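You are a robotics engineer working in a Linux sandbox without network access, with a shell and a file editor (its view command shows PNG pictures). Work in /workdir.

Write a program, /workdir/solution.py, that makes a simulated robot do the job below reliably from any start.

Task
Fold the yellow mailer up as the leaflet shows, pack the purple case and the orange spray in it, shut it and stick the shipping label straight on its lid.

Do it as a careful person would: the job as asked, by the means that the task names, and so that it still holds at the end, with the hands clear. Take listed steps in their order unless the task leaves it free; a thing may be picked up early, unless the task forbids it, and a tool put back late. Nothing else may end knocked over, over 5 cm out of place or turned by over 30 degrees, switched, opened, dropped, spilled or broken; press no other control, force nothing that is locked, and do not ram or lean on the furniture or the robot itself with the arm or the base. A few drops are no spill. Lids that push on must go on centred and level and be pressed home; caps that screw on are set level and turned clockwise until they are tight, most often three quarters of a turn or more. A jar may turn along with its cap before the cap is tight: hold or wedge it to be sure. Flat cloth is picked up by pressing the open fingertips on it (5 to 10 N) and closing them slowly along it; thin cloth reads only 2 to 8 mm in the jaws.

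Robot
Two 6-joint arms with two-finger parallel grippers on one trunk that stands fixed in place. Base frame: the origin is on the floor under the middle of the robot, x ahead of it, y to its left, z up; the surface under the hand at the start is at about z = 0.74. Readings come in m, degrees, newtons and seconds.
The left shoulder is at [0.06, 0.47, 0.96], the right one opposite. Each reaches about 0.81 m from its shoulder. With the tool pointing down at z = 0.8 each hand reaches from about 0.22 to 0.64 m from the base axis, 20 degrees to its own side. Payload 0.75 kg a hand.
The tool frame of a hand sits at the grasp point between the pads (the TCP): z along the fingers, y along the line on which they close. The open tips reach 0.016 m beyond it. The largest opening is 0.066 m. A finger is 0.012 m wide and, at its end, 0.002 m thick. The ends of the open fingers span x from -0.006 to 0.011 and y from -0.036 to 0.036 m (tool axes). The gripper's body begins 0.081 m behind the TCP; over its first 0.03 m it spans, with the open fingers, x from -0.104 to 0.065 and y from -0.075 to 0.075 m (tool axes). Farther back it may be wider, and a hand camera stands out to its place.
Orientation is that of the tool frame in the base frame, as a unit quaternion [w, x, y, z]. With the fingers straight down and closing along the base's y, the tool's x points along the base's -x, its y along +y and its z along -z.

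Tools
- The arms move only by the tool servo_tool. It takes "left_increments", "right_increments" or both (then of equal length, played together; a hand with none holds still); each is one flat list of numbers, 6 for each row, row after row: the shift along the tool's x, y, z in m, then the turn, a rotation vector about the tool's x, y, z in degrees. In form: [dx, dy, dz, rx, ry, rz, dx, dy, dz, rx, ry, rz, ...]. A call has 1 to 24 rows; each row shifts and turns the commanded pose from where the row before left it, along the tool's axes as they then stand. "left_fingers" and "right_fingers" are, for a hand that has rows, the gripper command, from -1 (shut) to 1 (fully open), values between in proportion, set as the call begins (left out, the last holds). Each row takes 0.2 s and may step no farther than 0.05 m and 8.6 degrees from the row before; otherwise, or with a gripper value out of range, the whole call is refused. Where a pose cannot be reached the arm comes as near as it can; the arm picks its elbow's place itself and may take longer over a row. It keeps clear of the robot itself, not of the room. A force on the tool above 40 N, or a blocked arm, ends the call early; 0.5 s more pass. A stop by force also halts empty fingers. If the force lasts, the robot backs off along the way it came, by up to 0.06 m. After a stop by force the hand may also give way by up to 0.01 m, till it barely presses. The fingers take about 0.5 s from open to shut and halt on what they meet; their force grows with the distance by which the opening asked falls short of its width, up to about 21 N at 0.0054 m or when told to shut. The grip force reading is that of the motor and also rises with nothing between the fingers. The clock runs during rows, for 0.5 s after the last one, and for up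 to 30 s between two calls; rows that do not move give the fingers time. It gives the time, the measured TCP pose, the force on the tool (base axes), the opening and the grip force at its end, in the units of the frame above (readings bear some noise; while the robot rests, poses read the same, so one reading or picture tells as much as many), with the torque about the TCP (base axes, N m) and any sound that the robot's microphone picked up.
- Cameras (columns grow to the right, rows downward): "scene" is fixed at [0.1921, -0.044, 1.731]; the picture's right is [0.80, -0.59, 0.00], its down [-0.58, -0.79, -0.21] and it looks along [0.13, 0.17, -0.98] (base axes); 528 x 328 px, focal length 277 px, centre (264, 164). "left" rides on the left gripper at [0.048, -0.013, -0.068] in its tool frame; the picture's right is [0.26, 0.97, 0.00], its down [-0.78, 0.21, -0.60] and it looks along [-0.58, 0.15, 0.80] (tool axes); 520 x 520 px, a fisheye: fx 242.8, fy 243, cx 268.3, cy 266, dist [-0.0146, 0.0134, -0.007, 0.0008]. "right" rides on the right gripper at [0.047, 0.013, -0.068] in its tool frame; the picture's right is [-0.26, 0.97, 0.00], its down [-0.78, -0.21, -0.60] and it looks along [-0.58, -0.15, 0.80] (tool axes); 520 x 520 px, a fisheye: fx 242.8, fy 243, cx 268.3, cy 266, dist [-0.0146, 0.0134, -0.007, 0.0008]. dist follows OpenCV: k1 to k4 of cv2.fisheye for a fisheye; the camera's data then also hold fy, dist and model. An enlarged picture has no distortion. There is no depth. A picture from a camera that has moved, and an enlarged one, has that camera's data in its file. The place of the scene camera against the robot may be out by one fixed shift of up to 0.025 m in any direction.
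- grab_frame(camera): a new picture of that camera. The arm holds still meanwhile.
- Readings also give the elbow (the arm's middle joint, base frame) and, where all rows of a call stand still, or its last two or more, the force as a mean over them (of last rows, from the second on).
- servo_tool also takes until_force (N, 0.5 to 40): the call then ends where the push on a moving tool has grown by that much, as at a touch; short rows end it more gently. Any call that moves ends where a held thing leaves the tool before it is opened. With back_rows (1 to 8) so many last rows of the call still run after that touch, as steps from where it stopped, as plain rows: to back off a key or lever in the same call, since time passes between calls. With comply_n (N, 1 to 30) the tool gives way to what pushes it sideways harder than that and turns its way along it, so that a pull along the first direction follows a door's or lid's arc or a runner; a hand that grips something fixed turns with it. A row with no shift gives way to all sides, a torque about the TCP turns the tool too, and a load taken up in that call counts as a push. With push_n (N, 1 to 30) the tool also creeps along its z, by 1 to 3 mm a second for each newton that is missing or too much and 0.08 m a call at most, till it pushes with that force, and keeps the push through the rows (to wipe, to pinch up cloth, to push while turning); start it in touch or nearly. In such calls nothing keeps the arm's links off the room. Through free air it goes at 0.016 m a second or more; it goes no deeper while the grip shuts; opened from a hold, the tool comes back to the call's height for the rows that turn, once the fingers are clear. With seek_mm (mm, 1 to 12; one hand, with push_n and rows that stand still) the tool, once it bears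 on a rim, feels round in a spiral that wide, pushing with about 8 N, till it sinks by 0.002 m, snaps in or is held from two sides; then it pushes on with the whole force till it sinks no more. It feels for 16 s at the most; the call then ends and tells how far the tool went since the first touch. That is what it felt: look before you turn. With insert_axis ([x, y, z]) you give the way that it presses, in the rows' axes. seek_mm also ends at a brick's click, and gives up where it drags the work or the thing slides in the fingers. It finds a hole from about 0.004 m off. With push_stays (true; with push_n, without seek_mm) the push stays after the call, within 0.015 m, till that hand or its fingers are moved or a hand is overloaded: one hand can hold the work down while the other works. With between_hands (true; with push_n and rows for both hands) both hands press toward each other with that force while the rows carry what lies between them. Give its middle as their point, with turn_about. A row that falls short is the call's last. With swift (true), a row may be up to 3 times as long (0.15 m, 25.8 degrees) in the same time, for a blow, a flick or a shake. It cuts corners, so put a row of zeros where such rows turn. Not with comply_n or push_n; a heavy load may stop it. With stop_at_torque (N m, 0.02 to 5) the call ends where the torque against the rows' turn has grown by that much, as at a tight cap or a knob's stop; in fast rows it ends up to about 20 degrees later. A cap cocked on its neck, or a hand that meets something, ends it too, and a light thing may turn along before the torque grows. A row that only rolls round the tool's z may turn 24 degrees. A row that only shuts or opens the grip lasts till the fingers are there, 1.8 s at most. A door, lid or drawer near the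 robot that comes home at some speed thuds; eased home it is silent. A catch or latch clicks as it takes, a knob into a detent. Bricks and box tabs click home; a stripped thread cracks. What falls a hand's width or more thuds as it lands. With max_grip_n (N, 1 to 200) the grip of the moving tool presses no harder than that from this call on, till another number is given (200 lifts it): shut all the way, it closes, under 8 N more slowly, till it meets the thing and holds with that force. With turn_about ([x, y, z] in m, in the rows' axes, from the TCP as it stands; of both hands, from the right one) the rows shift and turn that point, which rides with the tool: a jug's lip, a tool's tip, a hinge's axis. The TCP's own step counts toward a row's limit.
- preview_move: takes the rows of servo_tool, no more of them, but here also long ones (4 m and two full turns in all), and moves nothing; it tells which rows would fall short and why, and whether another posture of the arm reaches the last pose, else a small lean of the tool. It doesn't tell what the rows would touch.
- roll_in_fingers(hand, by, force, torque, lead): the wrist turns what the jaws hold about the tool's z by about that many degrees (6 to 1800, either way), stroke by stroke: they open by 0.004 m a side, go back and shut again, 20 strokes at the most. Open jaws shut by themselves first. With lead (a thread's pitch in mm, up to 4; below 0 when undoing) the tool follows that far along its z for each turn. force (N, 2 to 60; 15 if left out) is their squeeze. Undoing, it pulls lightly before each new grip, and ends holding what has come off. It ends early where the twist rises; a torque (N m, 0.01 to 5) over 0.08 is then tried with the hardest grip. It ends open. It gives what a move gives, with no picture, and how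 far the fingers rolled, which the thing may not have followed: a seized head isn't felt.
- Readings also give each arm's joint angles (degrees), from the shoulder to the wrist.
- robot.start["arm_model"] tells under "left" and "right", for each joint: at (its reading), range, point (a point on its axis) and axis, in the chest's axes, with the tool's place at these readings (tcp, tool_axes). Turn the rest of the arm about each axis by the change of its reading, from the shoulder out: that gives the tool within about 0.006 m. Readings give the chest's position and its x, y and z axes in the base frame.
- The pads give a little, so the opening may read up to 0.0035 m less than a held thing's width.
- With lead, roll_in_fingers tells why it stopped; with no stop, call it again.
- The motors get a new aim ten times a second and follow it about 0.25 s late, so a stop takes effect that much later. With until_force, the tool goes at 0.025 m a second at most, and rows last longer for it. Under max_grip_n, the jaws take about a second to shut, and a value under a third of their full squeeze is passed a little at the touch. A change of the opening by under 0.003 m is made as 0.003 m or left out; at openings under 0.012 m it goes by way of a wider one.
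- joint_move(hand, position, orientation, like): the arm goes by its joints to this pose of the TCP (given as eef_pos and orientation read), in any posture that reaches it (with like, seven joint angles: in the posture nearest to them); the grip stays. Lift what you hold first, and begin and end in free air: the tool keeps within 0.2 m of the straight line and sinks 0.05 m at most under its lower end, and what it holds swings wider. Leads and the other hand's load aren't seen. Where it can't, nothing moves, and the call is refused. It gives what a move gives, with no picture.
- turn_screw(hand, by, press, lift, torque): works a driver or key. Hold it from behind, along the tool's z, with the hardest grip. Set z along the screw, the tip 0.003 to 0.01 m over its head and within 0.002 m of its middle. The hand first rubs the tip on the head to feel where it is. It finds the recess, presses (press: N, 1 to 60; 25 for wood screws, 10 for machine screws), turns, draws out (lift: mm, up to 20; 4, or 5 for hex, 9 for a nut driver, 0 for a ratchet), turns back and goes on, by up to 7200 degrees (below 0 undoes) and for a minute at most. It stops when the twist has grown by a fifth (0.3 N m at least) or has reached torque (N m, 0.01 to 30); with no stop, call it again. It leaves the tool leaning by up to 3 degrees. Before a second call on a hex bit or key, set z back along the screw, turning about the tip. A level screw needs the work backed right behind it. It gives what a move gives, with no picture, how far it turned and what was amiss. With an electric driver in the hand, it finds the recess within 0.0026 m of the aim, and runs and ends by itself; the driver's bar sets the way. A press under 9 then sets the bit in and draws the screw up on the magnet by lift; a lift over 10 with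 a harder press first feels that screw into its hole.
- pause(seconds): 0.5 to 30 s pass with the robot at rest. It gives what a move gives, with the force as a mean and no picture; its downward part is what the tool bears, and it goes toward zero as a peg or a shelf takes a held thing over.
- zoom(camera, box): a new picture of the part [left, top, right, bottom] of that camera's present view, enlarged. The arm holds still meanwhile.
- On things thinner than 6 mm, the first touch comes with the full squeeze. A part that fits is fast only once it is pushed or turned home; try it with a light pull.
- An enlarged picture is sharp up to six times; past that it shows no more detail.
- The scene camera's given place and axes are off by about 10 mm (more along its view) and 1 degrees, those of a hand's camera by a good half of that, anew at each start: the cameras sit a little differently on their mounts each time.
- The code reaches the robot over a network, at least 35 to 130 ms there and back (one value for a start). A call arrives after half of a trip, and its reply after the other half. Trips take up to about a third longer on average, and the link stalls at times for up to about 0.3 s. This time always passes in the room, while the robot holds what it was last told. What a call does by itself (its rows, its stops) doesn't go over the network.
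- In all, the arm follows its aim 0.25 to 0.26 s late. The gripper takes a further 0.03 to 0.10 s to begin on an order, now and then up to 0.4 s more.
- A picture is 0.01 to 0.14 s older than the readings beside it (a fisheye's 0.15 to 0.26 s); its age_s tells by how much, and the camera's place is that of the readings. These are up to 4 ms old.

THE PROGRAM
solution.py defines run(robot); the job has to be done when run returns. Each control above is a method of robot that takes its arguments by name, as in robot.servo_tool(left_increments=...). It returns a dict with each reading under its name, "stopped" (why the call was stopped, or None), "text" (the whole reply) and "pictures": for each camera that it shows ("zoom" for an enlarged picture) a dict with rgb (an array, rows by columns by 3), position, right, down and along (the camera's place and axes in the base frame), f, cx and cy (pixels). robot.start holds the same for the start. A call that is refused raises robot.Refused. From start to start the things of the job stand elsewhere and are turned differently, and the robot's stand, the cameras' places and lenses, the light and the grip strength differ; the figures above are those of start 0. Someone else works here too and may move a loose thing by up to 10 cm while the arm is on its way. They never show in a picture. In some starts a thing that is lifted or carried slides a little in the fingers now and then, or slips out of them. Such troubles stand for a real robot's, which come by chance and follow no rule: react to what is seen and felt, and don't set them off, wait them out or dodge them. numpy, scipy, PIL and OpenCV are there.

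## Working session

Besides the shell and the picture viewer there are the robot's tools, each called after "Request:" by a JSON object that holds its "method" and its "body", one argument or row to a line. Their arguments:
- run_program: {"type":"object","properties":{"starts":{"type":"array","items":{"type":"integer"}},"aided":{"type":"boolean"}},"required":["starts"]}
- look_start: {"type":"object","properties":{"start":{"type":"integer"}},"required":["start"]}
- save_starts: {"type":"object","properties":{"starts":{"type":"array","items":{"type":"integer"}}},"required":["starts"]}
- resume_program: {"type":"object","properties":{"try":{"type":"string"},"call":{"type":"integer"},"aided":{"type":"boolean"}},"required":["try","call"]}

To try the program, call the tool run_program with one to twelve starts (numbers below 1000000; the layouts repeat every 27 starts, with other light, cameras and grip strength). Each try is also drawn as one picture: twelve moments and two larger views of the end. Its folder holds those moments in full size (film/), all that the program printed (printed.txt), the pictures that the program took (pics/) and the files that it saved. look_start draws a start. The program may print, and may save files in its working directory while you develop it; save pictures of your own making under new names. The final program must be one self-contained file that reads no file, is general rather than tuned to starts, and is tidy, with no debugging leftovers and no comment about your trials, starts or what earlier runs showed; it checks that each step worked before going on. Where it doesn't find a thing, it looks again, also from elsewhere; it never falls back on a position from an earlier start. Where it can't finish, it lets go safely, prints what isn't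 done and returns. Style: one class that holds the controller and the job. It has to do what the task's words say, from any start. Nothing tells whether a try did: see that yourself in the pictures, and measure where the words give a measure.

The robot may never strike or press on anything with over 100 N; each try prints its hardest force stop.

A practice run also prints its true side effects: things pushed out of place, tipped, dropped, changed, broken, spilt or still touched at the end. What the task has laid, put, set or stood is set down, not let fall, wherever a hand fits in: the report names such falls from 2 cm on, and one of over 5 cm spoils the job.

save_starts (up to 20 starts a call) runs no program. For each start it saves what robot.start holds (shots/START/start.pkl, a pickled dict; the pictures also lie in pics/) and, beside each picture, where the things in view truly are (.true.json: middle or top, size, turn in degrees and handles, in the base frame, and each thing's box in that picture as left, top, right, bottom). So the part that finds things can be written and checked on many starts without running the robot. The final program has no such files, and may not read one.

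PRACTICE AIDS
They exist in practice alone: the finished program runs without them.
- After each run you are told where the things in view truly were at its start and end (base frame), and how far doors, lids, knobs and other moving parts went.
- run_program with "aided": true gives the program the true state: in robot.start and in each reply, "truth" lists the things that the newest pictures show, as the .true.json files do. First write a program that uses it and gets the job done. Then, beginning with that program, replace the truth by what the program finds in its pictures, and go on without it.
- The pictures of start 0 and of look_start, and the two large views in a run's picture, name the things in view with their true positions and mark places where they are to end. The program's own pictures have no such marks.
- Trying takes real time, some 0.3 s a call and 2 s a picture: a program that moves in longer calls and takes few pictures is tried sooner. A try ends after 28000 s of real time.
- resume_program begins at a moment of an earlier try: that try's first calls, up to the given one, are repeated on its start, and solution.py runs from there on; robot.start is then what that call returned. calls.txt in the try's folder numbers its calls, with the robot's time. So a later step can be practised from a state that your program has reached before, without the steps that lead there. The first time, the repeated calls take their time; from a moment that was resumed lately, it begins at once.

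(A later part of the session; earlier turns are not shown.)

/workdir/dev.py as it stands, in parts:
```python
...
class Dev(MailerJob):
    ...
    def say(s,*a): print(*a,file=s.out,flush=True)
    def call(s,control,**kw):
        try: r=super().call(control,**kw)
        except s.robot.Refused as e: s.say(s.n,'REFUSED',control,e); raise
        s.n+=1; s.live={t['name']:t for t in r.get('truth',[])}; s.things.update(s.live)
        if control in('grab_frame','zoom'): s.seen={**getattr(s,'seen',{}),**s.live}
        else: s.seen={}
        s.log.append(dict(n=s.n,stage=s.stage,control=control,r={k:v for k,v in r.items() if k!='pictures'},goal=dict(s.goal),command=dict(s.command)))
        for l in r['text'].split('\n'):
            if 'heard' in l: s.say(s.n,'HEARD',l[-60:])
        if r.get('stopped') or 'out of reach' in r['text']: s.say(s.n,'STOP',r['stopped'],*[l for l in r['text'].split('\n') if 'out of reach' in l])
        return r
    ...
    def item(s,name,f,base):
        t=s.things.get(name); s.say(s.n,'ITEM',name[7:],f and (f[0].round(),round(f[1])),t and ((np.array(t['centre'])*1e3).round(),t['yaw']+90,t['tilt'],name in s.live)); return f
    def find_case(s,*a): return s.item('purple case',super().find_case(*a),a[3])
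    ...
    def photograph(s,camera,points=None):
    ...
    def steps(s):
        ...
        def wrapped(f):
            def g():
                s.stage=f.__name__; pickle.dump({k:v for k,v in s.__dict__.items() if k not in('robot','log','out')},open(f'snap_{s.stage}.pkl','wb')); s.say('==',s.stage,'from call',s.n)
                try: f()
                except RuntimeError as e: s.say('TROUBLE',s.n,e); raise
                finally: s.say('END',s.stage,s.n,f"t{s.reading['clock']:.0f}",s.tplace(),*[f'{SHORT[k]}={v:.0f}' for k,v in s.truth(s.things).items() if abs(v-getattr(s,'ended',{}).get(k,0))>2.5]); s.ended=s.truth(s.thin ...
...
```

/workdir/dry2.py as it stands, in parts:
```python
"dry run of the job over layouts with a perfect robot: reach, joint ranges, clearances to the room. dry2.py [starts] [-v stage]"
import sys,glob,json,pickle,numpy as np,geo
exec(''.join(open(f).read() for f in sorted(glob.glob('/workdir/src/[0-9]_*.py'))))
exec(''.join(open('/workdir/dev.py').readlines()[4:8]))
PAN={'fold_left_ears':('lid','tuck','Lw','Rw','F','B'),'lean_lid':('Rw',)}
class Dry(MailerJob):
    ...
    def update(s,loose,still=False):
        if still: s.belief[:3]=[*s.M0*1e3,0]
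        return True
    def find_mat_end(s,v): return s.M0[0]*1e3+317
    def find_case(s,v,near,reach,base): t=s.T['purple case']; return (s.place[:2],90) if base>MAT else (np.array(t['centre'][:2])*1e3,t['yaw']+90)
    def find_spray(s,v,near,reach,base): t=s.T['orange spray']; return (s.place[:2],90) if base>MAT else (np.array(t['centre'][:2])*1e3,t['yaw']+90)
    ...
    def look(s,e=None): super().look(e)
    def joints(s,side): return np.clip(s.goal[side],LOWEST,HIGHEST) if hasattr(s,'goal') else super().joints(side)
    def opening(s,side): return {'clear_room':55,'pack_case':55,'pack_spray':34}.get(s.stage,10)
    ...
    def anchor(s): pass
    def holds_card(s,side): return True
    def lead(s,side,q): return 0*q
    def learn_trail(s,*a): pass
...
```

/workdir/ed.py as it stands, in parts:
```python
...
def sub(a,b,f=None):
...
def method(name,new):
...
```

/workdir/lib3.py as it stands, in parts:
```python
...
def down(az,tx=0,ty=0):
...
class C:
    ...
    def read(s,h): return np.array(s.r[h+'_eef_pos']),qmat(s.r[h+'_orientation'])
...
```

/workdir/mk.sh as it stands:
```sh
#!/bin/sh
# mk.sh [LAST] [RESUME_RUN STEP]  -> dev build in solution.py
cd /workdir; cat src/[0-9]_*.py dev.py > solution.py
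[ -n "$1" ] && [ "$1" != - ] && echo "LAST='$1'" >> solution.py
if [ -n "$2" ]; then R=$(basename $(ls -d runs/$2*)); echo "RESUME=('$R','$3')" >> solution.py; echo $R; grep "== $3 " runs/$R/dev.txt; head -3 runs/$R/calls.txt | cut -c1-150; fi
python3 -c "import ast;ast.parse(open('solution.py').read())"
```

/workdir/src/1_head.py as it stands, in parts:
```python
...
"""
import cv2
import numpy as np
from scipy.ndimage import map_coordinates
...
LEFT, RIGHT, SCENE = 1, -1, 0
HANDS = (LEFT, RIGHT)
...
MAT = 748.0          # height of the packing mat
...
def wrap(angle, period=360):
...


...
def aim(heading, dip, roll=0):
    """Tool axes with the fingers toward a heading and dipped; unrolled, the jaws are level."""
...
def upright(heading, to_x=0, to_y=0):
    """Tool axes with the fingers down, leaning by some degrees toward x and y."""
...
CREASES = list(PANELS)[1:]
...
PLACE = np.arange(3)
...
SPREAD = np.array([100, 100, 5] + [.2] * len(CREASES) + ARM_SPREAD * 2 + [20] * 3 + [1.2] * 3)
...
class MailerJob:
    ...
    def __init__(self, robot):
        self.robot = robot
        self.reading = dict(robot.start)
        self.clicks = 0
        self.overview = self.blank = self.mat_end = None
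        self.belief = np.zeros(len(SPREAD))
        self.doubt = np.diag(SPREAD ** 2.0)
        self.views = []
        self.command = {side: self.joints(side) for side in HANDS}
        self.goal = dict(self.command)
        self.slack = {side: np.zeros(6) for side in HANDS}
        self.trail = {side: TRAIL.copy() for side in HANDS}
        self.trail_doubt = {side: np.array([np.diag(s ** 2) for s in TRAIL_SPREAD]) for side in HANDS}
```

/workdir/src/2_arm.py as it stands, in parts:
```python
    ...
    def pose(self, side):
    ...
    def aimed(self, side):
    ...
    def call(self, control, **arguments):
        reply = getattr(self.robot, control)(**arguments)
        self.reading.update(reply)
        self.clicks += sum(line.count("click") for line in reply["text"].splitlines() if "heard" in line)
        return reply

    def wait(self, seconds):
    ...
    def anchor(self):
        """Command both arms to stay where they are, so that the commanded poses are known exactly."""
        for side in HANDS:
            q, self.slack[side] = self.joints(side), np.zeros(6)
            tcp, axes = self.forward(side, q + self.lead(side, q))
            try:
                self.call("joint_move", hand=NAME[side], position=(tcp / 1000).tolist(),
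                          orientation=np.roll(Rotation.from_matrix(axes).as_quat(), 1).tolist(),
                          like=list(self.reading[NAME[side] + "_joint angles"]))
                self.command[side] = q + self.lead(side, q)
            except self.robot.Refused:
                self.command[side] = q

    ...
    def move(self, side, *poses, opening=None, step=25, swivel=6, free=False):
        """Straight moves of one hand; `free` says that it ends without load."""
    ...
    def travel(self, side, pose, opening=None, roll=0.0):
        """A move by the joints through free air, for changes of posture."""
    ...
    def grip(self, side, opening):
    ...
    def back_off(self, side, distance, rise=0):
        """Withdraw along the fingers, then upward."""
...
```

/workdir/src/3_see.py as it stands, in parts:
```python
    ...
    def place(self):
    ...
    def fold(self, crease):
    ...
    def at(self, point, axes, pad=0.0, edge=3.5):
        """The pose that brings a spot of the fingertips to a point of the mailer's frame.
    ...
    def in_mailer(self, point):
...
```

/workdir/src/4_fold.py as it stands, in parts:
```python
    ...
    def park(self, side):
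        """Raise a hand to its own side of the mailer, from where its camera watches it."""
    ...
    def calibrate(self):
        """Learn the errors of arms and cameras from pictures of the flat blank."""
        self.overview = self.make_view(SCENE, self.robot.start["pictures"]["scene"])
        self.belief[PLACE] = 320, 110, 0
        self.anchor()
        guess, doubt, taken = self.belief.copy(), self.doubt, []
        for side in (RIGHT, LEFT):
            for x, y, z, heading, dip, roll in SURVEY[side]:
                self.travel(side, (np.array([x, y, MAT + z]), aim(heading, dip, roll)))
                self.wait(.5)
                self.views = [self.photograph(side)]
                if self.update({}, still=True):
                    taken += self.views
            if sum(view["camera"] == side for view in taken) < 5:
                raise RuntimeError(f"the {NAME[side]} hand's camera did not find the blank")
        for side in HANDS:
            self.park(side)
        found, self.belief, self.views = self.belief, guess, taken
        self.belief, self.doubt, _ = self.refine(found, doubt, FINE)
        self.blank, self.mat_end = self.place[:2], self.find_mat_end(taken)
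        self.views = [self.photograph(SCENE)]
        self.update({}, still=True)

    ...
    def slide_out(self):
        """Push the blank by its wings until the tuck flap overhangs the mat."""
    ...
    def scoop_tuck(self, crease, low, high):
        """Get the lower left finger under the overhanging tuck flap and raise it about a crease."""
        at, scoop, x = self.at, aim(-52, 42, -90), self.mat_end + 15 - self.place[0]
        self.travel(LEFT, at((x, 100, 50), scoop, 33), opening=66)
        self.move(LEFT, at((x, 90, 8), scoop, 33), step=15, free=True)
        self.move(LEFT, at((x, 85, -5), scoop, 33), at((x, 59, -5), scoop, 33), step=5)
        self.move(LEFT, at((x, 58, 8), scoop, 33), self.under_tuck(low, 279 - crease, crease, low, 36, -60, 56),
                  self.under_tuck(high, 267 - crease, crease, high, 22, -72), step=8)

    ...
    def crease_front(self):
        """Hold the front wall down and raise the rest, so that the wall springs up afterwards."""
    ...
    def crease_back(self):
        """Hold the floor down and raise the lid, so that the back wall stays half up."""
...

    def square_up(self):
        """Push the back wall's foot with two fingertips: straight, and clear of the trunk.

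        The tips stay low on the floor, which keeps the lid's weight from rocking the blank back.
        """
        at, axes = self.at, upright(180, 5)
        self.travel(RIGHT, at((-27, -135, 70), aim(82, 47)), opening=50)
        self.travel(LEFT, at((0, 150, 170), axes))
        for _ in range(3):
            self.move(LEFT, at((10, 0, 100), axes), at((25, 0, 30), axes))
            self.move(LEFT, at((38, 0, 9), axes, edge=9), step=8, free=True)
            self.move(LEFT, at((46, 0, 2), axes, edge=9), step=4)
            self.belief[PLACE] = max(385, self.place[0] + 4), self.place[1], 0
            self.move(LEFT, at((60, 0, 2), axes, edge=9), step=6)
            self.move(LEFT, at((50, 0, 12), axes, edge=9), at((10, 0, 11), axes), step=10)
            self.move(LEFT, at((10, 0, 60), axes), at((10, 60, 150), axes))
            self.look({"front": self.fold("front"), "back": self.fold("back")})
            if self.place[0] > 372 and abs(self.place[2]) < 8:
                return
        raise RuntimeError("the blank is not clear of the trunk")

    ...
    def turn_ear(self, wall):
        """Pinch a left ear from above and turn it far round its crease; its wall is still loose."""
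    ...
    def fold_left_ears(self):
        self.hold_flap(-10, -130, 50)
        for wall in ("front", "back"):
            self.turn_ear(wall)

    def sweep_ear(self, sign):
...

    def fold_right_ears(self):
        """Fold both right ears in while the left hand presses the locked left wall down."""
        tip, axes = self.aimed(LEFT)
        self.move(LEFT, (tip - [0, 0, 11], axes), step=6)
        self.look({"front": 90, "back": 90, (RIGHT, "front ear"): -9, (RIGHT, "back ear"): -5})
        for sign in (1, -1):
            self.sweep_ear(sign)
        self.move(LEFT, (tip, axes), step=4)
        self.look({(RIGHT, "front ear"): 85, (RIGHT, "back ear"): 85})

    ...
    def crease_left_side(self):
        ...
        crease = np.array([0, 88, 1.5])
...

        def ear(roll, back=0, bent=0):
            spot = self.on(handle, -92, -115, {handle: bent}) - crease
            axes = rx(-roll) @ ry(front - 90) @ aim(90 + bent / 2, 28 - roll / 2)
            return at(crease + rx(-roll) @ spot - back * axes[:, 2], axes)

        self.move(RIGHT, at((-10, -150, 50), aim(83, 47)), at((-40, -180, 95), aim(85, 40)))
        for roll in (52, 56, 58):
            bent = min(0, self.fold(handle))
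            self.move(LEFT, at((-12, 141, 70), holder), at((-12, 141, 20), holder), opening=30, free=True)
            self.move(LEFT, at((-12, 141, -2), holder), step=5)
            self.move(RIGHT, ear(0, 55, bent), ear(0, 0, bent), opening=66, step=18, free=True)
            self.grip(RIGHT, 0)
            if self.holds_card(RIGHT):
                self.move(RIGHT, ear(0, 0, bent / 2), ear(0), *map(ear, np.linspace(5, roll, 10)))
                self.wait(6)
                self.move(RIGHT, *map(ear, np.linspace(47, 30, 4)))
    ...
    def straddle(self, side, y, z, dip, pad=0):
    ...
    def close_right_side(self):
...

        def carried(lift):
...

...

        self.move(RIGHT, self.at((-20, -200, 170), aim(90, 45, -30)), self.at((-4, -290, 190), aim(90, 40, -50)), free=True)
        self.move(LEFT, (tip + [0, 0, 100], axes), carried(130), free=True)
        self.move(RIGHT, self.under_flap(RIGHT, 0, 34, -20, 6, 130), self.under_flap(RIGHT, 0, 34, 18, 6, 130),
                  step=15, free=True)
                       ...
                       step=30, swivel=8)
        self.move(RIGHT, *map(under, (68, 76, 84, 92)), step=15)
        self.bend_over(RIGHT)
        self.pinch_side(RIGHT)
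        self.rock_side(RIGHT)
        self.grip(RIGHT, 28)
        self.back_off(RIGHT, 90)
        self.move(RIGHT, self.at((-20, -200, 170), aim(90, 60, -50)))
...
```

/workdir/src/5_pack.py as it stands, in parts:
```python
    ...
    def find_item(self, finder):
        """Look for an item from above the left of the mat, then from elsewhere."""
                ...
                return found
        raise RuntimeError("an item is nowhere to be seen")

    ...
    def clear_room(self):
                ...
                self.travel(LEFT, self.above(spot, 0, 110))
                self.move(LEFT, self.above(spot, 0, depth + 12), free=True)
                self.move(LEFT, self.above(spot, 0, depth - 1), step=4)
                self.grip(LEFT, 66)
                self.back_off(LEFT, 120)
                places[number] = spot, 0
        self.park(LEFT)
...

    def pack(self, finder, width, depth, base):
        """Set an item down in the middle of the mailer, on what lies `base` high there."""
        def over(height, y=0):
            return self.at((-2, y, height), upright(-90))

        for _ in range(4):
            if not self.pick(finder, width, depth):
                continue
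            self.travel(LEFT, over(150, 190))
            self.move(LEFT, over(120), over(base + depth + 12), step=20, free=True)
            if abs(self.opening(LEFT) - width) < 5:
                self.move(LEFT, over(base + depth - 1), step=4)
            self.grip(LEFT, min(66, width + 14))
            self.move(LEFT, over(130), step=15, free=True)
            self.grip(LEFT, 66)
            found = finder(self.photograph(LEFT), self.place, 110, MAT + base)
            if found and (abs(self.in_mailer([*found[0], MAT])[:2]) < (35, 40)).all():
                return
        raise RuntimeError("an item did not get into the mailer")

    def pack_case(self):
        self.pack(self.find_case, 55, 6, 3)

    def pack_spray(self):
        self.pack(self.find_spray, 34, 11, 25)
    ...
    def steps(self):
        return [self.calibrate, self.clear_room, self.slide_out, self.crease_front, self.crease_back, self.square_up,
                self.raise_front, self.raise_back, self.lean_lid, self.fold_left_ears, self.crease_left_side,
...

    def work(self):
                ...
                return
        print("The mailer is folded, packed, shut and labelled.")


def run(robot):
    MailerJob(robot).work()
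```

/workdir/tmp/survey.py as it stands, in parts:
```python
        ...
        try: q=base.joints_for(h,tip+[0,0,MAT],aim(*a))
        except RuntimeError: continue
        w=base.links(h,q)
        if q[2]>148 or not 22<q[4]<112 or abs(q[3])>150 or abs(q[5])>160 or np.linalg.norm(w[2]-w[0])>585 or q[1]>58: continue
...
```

View /workdir/runs/081_start30/film.png

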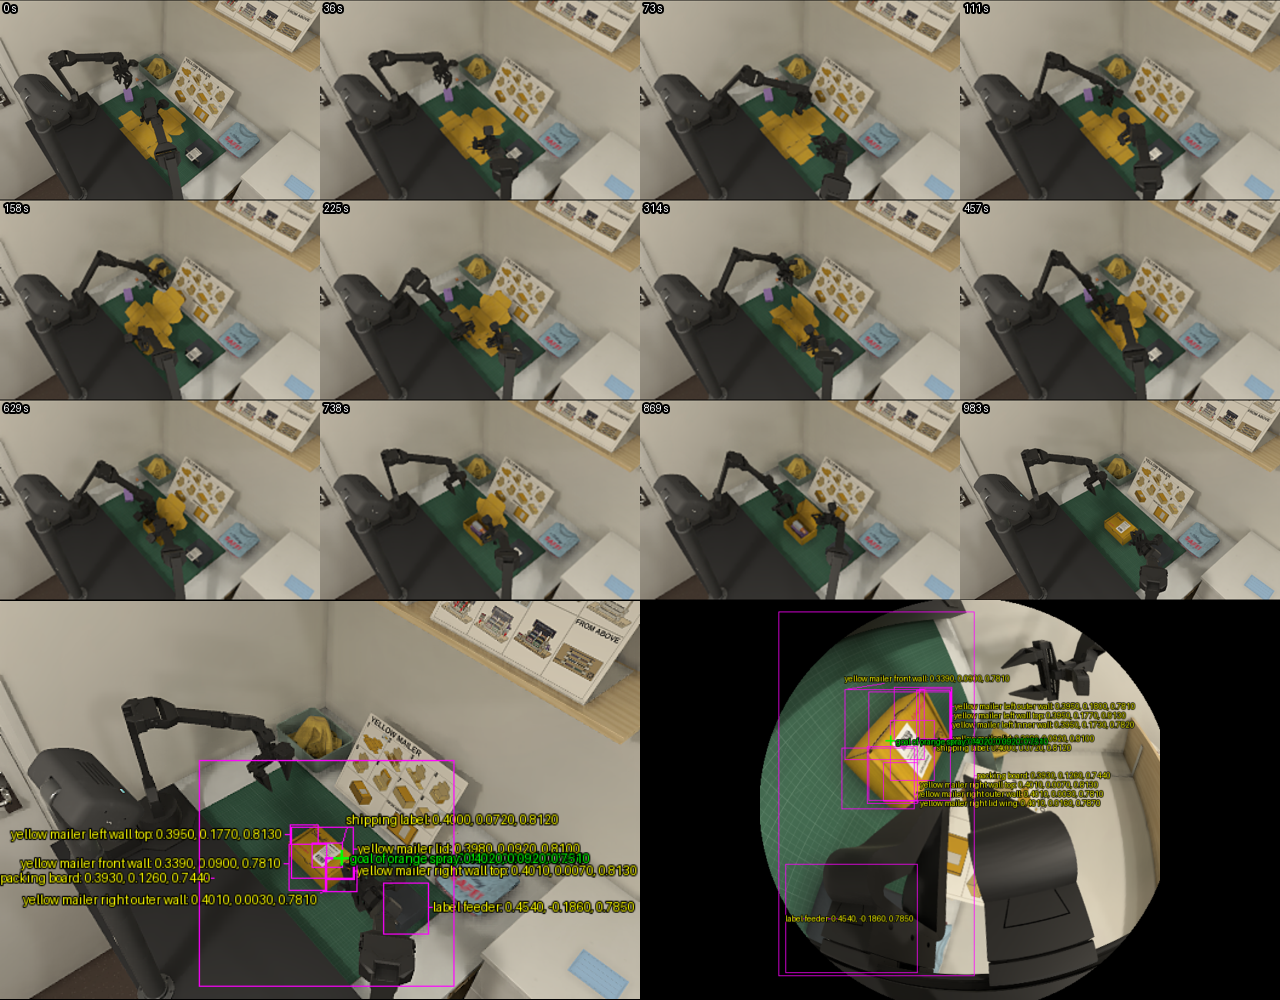

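```bash
cd /workdir
python3 - <<'E'
from ed import *
sub("aim(90 + bent / 2, 28 - roll / 2)","aim(90, 28 - roll / 2)")
sub('''            self.move(RIGHT, ear(0, 55, bent), ear(0, 0, bent), opening=66, step=18, free=True)
            self.grip(RIGHT, 0)
            if self.holds_card(RIGHT):
                self.move(RIGHT, ear(0, 0, bent / 2), ear(0), *map(ear, np.linspace(5, roll, 10)))
''','''            self.move(RIGHT, ear(0, 55, bent), ear(0, 3, bent), ear(0), opening=66, step=18, free=True)
            self.grip(RIGHT, 0)
            if self.holds_card(RIGHT):
                self.move(RIGHT, *map(ear, np.linspace(5, roll, 10)))
''')
sub('''        self.move(RIGHT, at((-10, -150, 50), aim(83, 47)), at((-40, -180, 95), aim(85, 40)))
        for roll in (52, 56, 58):
            bent = min(0, self.fold(handle))
            self.move(LEFT, at((-12, 141, 70), holder), at((-12, 141, 20), holder), opening=30, free=True)
            self.move(LEFT, at((-12, 141, -2), holder), step=5)
''','''        for roll in (53, 56, 58):
            self.move(LEFT, at((-12, 141, 70), holder), at((-12, 141, 20), holder), opening=30, free=True)
            self.move(LEFT, at((-12, 141, -2), holder), step=5)
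            self.move(RIGHT, at((-10, -150, 50), aim(83, 47)), at((-40, -180, 95), aim(85, 40)), free=True)
            self.look()
            bent = min(0, self.fold(handle))
''')
# ---- recovery
sub('''        self.overview = self.blank = self.mat_end = None
''','''        self.overview = self.blank = self.mat_end = None
        self.rest = {}   # for a hand that carries something: the pose in which to let go of it
''')
method('work','''
    def let_go(self):
        """Set down whatever is carried, then open and withdraw each hand by a way that it can go."""
        self.anchor()
        for side in (RIGHT, LEFT):
            if side in self.rest:
                tip, axes = self.rest.pop(side)
                with suppress(*TROUBLES):
                    self.move(side, (np.r_[tip[:2], max(tip[2], self.aimed(side)[0][2])], axes))
                    self.move(side, (tip, axes), step=8)
            with suppress(*TROUBLES):
                self.grip(side, min(66, self.opening(side) + 24))
            for distance, rise in ((80, 50), (30, 90), (0, 50)):
                with suppress(*TROUBLES):
                    self.back_off(side, *np.array([distance, rise]) * (self.aimed(side)[0][2] < MAT + 240))
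                    break
        for side in HANDS:
            with suppress(*TROUBLES):
                self.park(side)

    def attempt(self, step):
        """Carry out a step; after a mishap, let go, look afresh and begin the step again."""
        for tries in range(3):
            try:
                if tries and self.blank is not None:
                    self.look({crease: self.fold(crease) for crease in CREASES})
                step()
                return True
            except TROUBLES as trouble:
                print(f"Trouble in '{step.__name__.replace('_', ' ')}': {trouble}.")
                self.let_go()
        return False

    def work(self):
        steps = self.steps()
        while steps and self.attempt(steps[0]):
            steps.pop(0)
        if steps:
            print("Not done:", ", ".join(step.__name__.replace("_", " ") for step in steps))
        else:
            print("The mailer is folded, packed, shut and labelled.")
''')
s=open('src/5_pack.py').read().replace('''labelled.")

def run''','''labelled.")


def run'''); open('src/5_pack.py','w').write(s)
sub('''import cv2
''','''from contextlib import suppress

import cv2
''')
s=open('src/5_pack.py').read().replace('*TROUBLES','RuntimeError').replace('TROUBLES','RuntimeError'); open('src/5_pack.py','w').write(s)
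sub('''        reply = getattr(self.robot, control)(**arguments)
''','''        try:
            reply = getattr(self.robot, control)(**arguments)
        except self.robot.Refused as refusal:
            raise RuntimeError(f"{control} was refused: {refusal}") from refusal
''')
sub("            except self.robot.Refused:\n                self.command[side] = q","            except RuntimeError:\n                self.command[side] = q")
sub('''        self.anchor()
        for side in (RIGHT, LEFT):
            if side in self.rest''','''        self.anchor()
        self.goal = {side: self.joints(side) for side in HANDS}
        for side in (RIGHT, LEFT):
            if side in self.rest''')
sub("except s.robot.Refused as e: s.say","except RuntimeError as e: s.say",'/workdir/dev.py')
# ---- re-entrance
sub('''        self.belief[PLACE] = 320, 110, 0
        self.anchor()
''','''        self.belief, self.doubt = np.zeros(len(SPREAD)), np.diag(SPREAD ** 2.0)
        self.belief[PLACE] = 320, 110, 0
        self.anchor()
''')
sub("self.blank, self.mat_end = self.place[:2], self.find_mat_end(taken)","self.mat_end, self.blank = self.find_mat_end(taken), self.place[:2]")
sub("self.mat_end + 15 - self.place[0]\n","max(280, self.mat_end + 15 - self.place[0])\n")
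sub('''    def square_up(self):''','''    def crease_walls(self):
        """Give the front and back walls a first crease, so that a finger gets behind them."""
        if self.fold("back") < 6:
            self.slide_out()
        self.crease_front()
        self.crease_back()

    def square_up(self):''')
sub("self.slide_out, self.crease_front, self.crease_back,","self.crease_walls,")
sub('''        for wall in ("front", "back"):
            self.turn_ear(wall)''','''        for wall in ("front", "back"):
            if self.fold((LEFT, wall + " ear")) < 60:
                self.turn_ear(wall)''')
sub('''    def fold_right_ears(self):
        """Fold both right ears in while the left hand presses the locked left wall down."""
        tip, axes = self.aimed(LEFT)
''','''    def take_left_wall(self):
        """Make sure that the left hand has the locked left wall in its fingers; gives its pose."""
        if not self.holds_wall():
            self.travel(LEFT, self.straddle(LEFT, 85, 130, 90), opening=30, roll=150)
            self.move(LEFT, self.straddle(LEFT, 85, 75, 90), self.straddle(LEFT, 85, 14, 90), step=12, free=True)
            self.grip(LEFT, 0)
        if not self.holds_wall():
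            raise RuntimeError("the left wall is not in the fingers")
        return self.aimed(LEFT)

    def holds_wall(self):
        return 5 < self.opening(LEFT) < 13

    def fold_right_ears(self):
        """Fold both right ears in while the left hand presses the locked left wall down."""
        tip, axes = self.take_left_wall()
''')
sub('''        tip, axes = self.aimed(LEFT)
        spot, axes_in_mailer''','''        tip, axes = self.take_left_wall()
        spot, axes_in_mailer''')
sub('''        self.move(LEFT, (tip + [0, 0, 100], axes), carried(130), free=True)
''','''        self.rest[LEFT] = carried(0)
        self.move(LEFT, (tip + [0, 0, 100], axes), carried(130), free=True)
''')
sub('''        self.move(RIGHT, *map(under, (68, 76, 84, 92)), step=15)
''','''        self.move(RIGHT, *map(under, (68, 76, 84, 92)), step=15)
        del self.rest[LEFT]
        if not self.holds_wall():
            raise RuntimeError("the tray has slipped out of the fingers")
        self.look({(RIGHT, "outer"): 85, (RIGHT, "top"): 3, (RIGHT, "inner"): 3})
''')
E
python3 - <<'E'
s=open('/workdir/dry2.py').read()
s=s.replace("        if still: s.belief[:3]=[*s.M0*1e3,0]\n","""        if still: s.belief[:3]=[*s.M0*1e3,0]
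        if s.stage=='raise_front' and not hasattr(s,'dr'): s.dr=1; s.belief[:3]+=eval(os.environ.get('D','0'))
""").replace("import sys,","import os,sys,").replace("def holds_card(s,side): return True","def holds_card(s,side): return True\n    def holds_wall(s): return True")
open('/workdir/dry2.py','w').write(s)
E
(D='[-7,0,-5]' python3 dry2.py 21 22 13 -l close_right_side > tmp/o1 &  D='[7,20,-5]' python3 dry2.py 21 8 10 -l close_right_side >tmp/o2; wait; cat tmp/o1; echo; cat tmp/o2)
```

```text
crease_walls r.q5=6@4[13 21] l.wrist/basket=7@21[13 21] r.mount/platform=0@20[22 13 21]
raise_front l.rail/platform=6@4[22 13 21] r.body/feeder=-4@16[22]
raise_back r.q5=6@3[21]
lean_lid r.q5=6@1[21]
fold_left_ears r.q5=7@2[21] l.mount/Lw=3@6[21 13 22] l.mount/lid=3@6[22 13 21] l.f/F=0@6[13 22 21] l.f/Lw=4@14[22 21 13] l.body/Lw=7@13[22 13 21]
crease_left_side r.q5=8@3[21] r.lean=-2@6[21] r.jump=-25@11[21]
close_left_side l.clamp=-71@4[21 13 22] r.cam/feeder=1@27[22]
fold_right_ears r.cam/feeder=3@2[22] r.q5=5@4[22 13]
close_right_side r.clamp=-77@3[22 13 21] l.rail/r rail=-2@15[22 13 21] r.lean=-3@18[21]

crease_walls r.q5=8@4[21] l.wrist/basket=7@21[21] r.mount/platform=2@32[21 8] r.lean=-1@8[8]
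raise_front r.body/feeder=-4@3[8]
raise_back r.q5=6@3[21 8] l.lean=-2@12[10]
lean_lid r.q5=6@1[21 8]
fold_left_ears l.mount/Lw=3@6[21 8 10] l.mount/lid=3@6[21 8 10] l.f/F=0@6[21 8 10] l.f/Lw=4@14[10 8 21] l.body/Lw=7@15[21 8 10]
crease_left_side r.lean=-9@6[21 8] r.jump=-27@11[21 8 10]
close_left_side r.lean=-2@2[21] l.clamp=-69@4[21 8 10]
fold_right_ears r.lean=-6@7[21 8]
close_right_side r.clamp=-76@3[10 8 21] r.lean=-7@18[21 8] l.rail/r rail=-2@15[10 8 21]
```

```bash
cd /workdir && python3 - <<'E'
from ed import *
sub('''        self.rest = {}   # for a hand that carries something: the pose in which to let go of it
''','''        self.rest = {}   # for a hand that carries something: the pose in which to let go of it
''')
method('pick','''
    def inside(self, middle):
        return (abs(self.in_mailer([*middle, MAT])[:2]) < (45, 65)).all()

    def pick(self, finder, width, depth, base=0):
        """Take an item, looking again from close above it; gives whether it is in the fingers."""
        def above(height):
            return self.above(middle, direction, height + floor)

        middle, direction = self.find_item(finder)
        floor = base * self.inside(middle)
        self.travel(LEFT, above(150), opening=66)
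        for _ in range(6):
            self.move(LEFT, above(75), free=True)
            found = finder(self.photograph(LEFT), middle, 170, MAT + floor)
            if not found:
                return False
            settled = np.linalg.norm(found[0] - middle) < 6 and abs(wrap(found[1] - direction, 180)) < 10
            middle, direction = found
            if settled:
                break
            self.travel(LEFT, above(110))
        self.move(LEFT, above(depth + 32), free=True)
        self.move(LEFT, above(depth), step=10, free=True)
        self.grip(LEFT, 0)
        self.grip(LEFT, 0)
        if self.holds_item(width):
            self.rest[LEFT] = above(depth)
        else:
            self.grip(LEFT, 66)
        self.move(LEFT, above(105), step=20, free=True)
        return self.holds_item(width)

    def holds_item(self, width):
        if abs(self.opening(LEFT) - width) > 5:
            self.rest.pop(LEFT, None)
        return abs(self.opening(LEFT) - width) <= 5

    def set_down(self, width, pose):
        """Lower the item in the left hand the last bit, let go of it and rise; gives whether it was still held."""
        tip, axes = pose
        self.move(LEFT, (tip + [0, 0, 13], axes), step=20, free=True)
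        held = self.holds_item(width)
        if held:
            self.rest[LEFT] = pose
            self.move(LEFT, pose, step=4)
            del self.rest[LEFT]
        self.grip(LEFT, min(66, width + 14))
        self.move(LEFT, (np.r_[tip[:2], MAT + 130], axes), step=15, free=True)
        self.grip(LEFT, 66)
        return held
''')
sub('''                self.move(LEFT, self.above(spot, 0, depth + 12), free=True)
                self.move(LEFT, self.above(spot, 0, depth - 1), step=4)
                self.grip(LEFT, 66)
                self.back_off(LEFT, 120)
''','''                self.set_down(width, self.above(spot, 0, depth - 1))
''')
method('pack','''
    def pack(self, finder, width, depth, base):
        """Set an item down in the middle of the mailer, on what lies `base` high there."""
        def over(height, shift):
            return self.at((shift[0] - 2, shift[1], height), upright(-90))

        self.look()
        for _ in range(5):
            if not self.pick(finder, width, depth, base):
                continue
            self.travel(LEFT, over(110, (0, 190)))
            if not self.holds_item(width):
                continue
            tip, axes = self.pose(LEFT)
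            spot = tip + 3.5 * axes[:, 0]
            found = finder(self.photograph(LEFT), spot, 110, spot[2] - depth)
            shift = (0, np.clip(spot[1] - found[0][1], -40, 40) if found else 0)
            self.move(LEFT, over(110, shift))
            if self.holds_item(width) and self.set_down(width, over(base + depth - 1, shift)):
                found = finder(self.photograph(LEFT), self.place, 110, MAT + base)
                if found and self.inside(found[0]):
                    return
        raise RuntimeError("an item did not get into the mailer")
''')
sub('''        self.pack(self.find_case, 55, 6, 3)''','''        self.pack(self.find_case, 55, 6, 3)''')
sub("s.say(s.n,'ITEM',name[7:],f and (f[0].round(),round(f[1])),t and ((np.array(t['centre'])*1e3).round(),t['yaw']+90,t['tilt'],name in s.live))","s.say(s.n,'ITEM',name[7:],*(f and (f[0].round(),round(f[1])) or ['none']),'true',*(t and ((np.array(t['centre'])*1e3).round(),t['yaw']+90,t['tilt']) or []))",'/workdir/dev.py')
E
sed -i 's/def pick(s,f,w,d): \(.*\)super().pick(f,w,d)/def pick(s,f,w,d,b=0): \1super().pick(f,w,d,b)/' dry2.py
python3 - <<'E'
s=open('/workdir/dry2.py').read()
s=s.replace("return (s.place[:2],90) if base>MAT else","return (near[:2],90) if base>MAT else")
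open('/workdir/dry2.py','w').write(s)
E
python3 dry2.py 22 10 -l pack_spray | tail -3; sh mk.sh -
```

```text
close_left_side l.clamp=-72@4[22 10] r.cam/feeder=1@27[22 10] l.cam/case=8@4[10]
fold_right_ears r.cam/feeder=8@3[22 10]
close_right_side r.clamp=-77@3[22 10] l.rail/r rail=-2@15[10 22]
```

```bash
cd /workdir && ls runs | tail -3 && sh mk.sh - && grep -c "" solution.py && grep -n "def set_down\|def let_go\|def take_left_wall" solution.py
```

```text
081_start49
081_start52
081_start8
1683
993:    def take_left_wall(self):
1269:    def set_down(self, width, pose):
1567:    def let_go(self):
```

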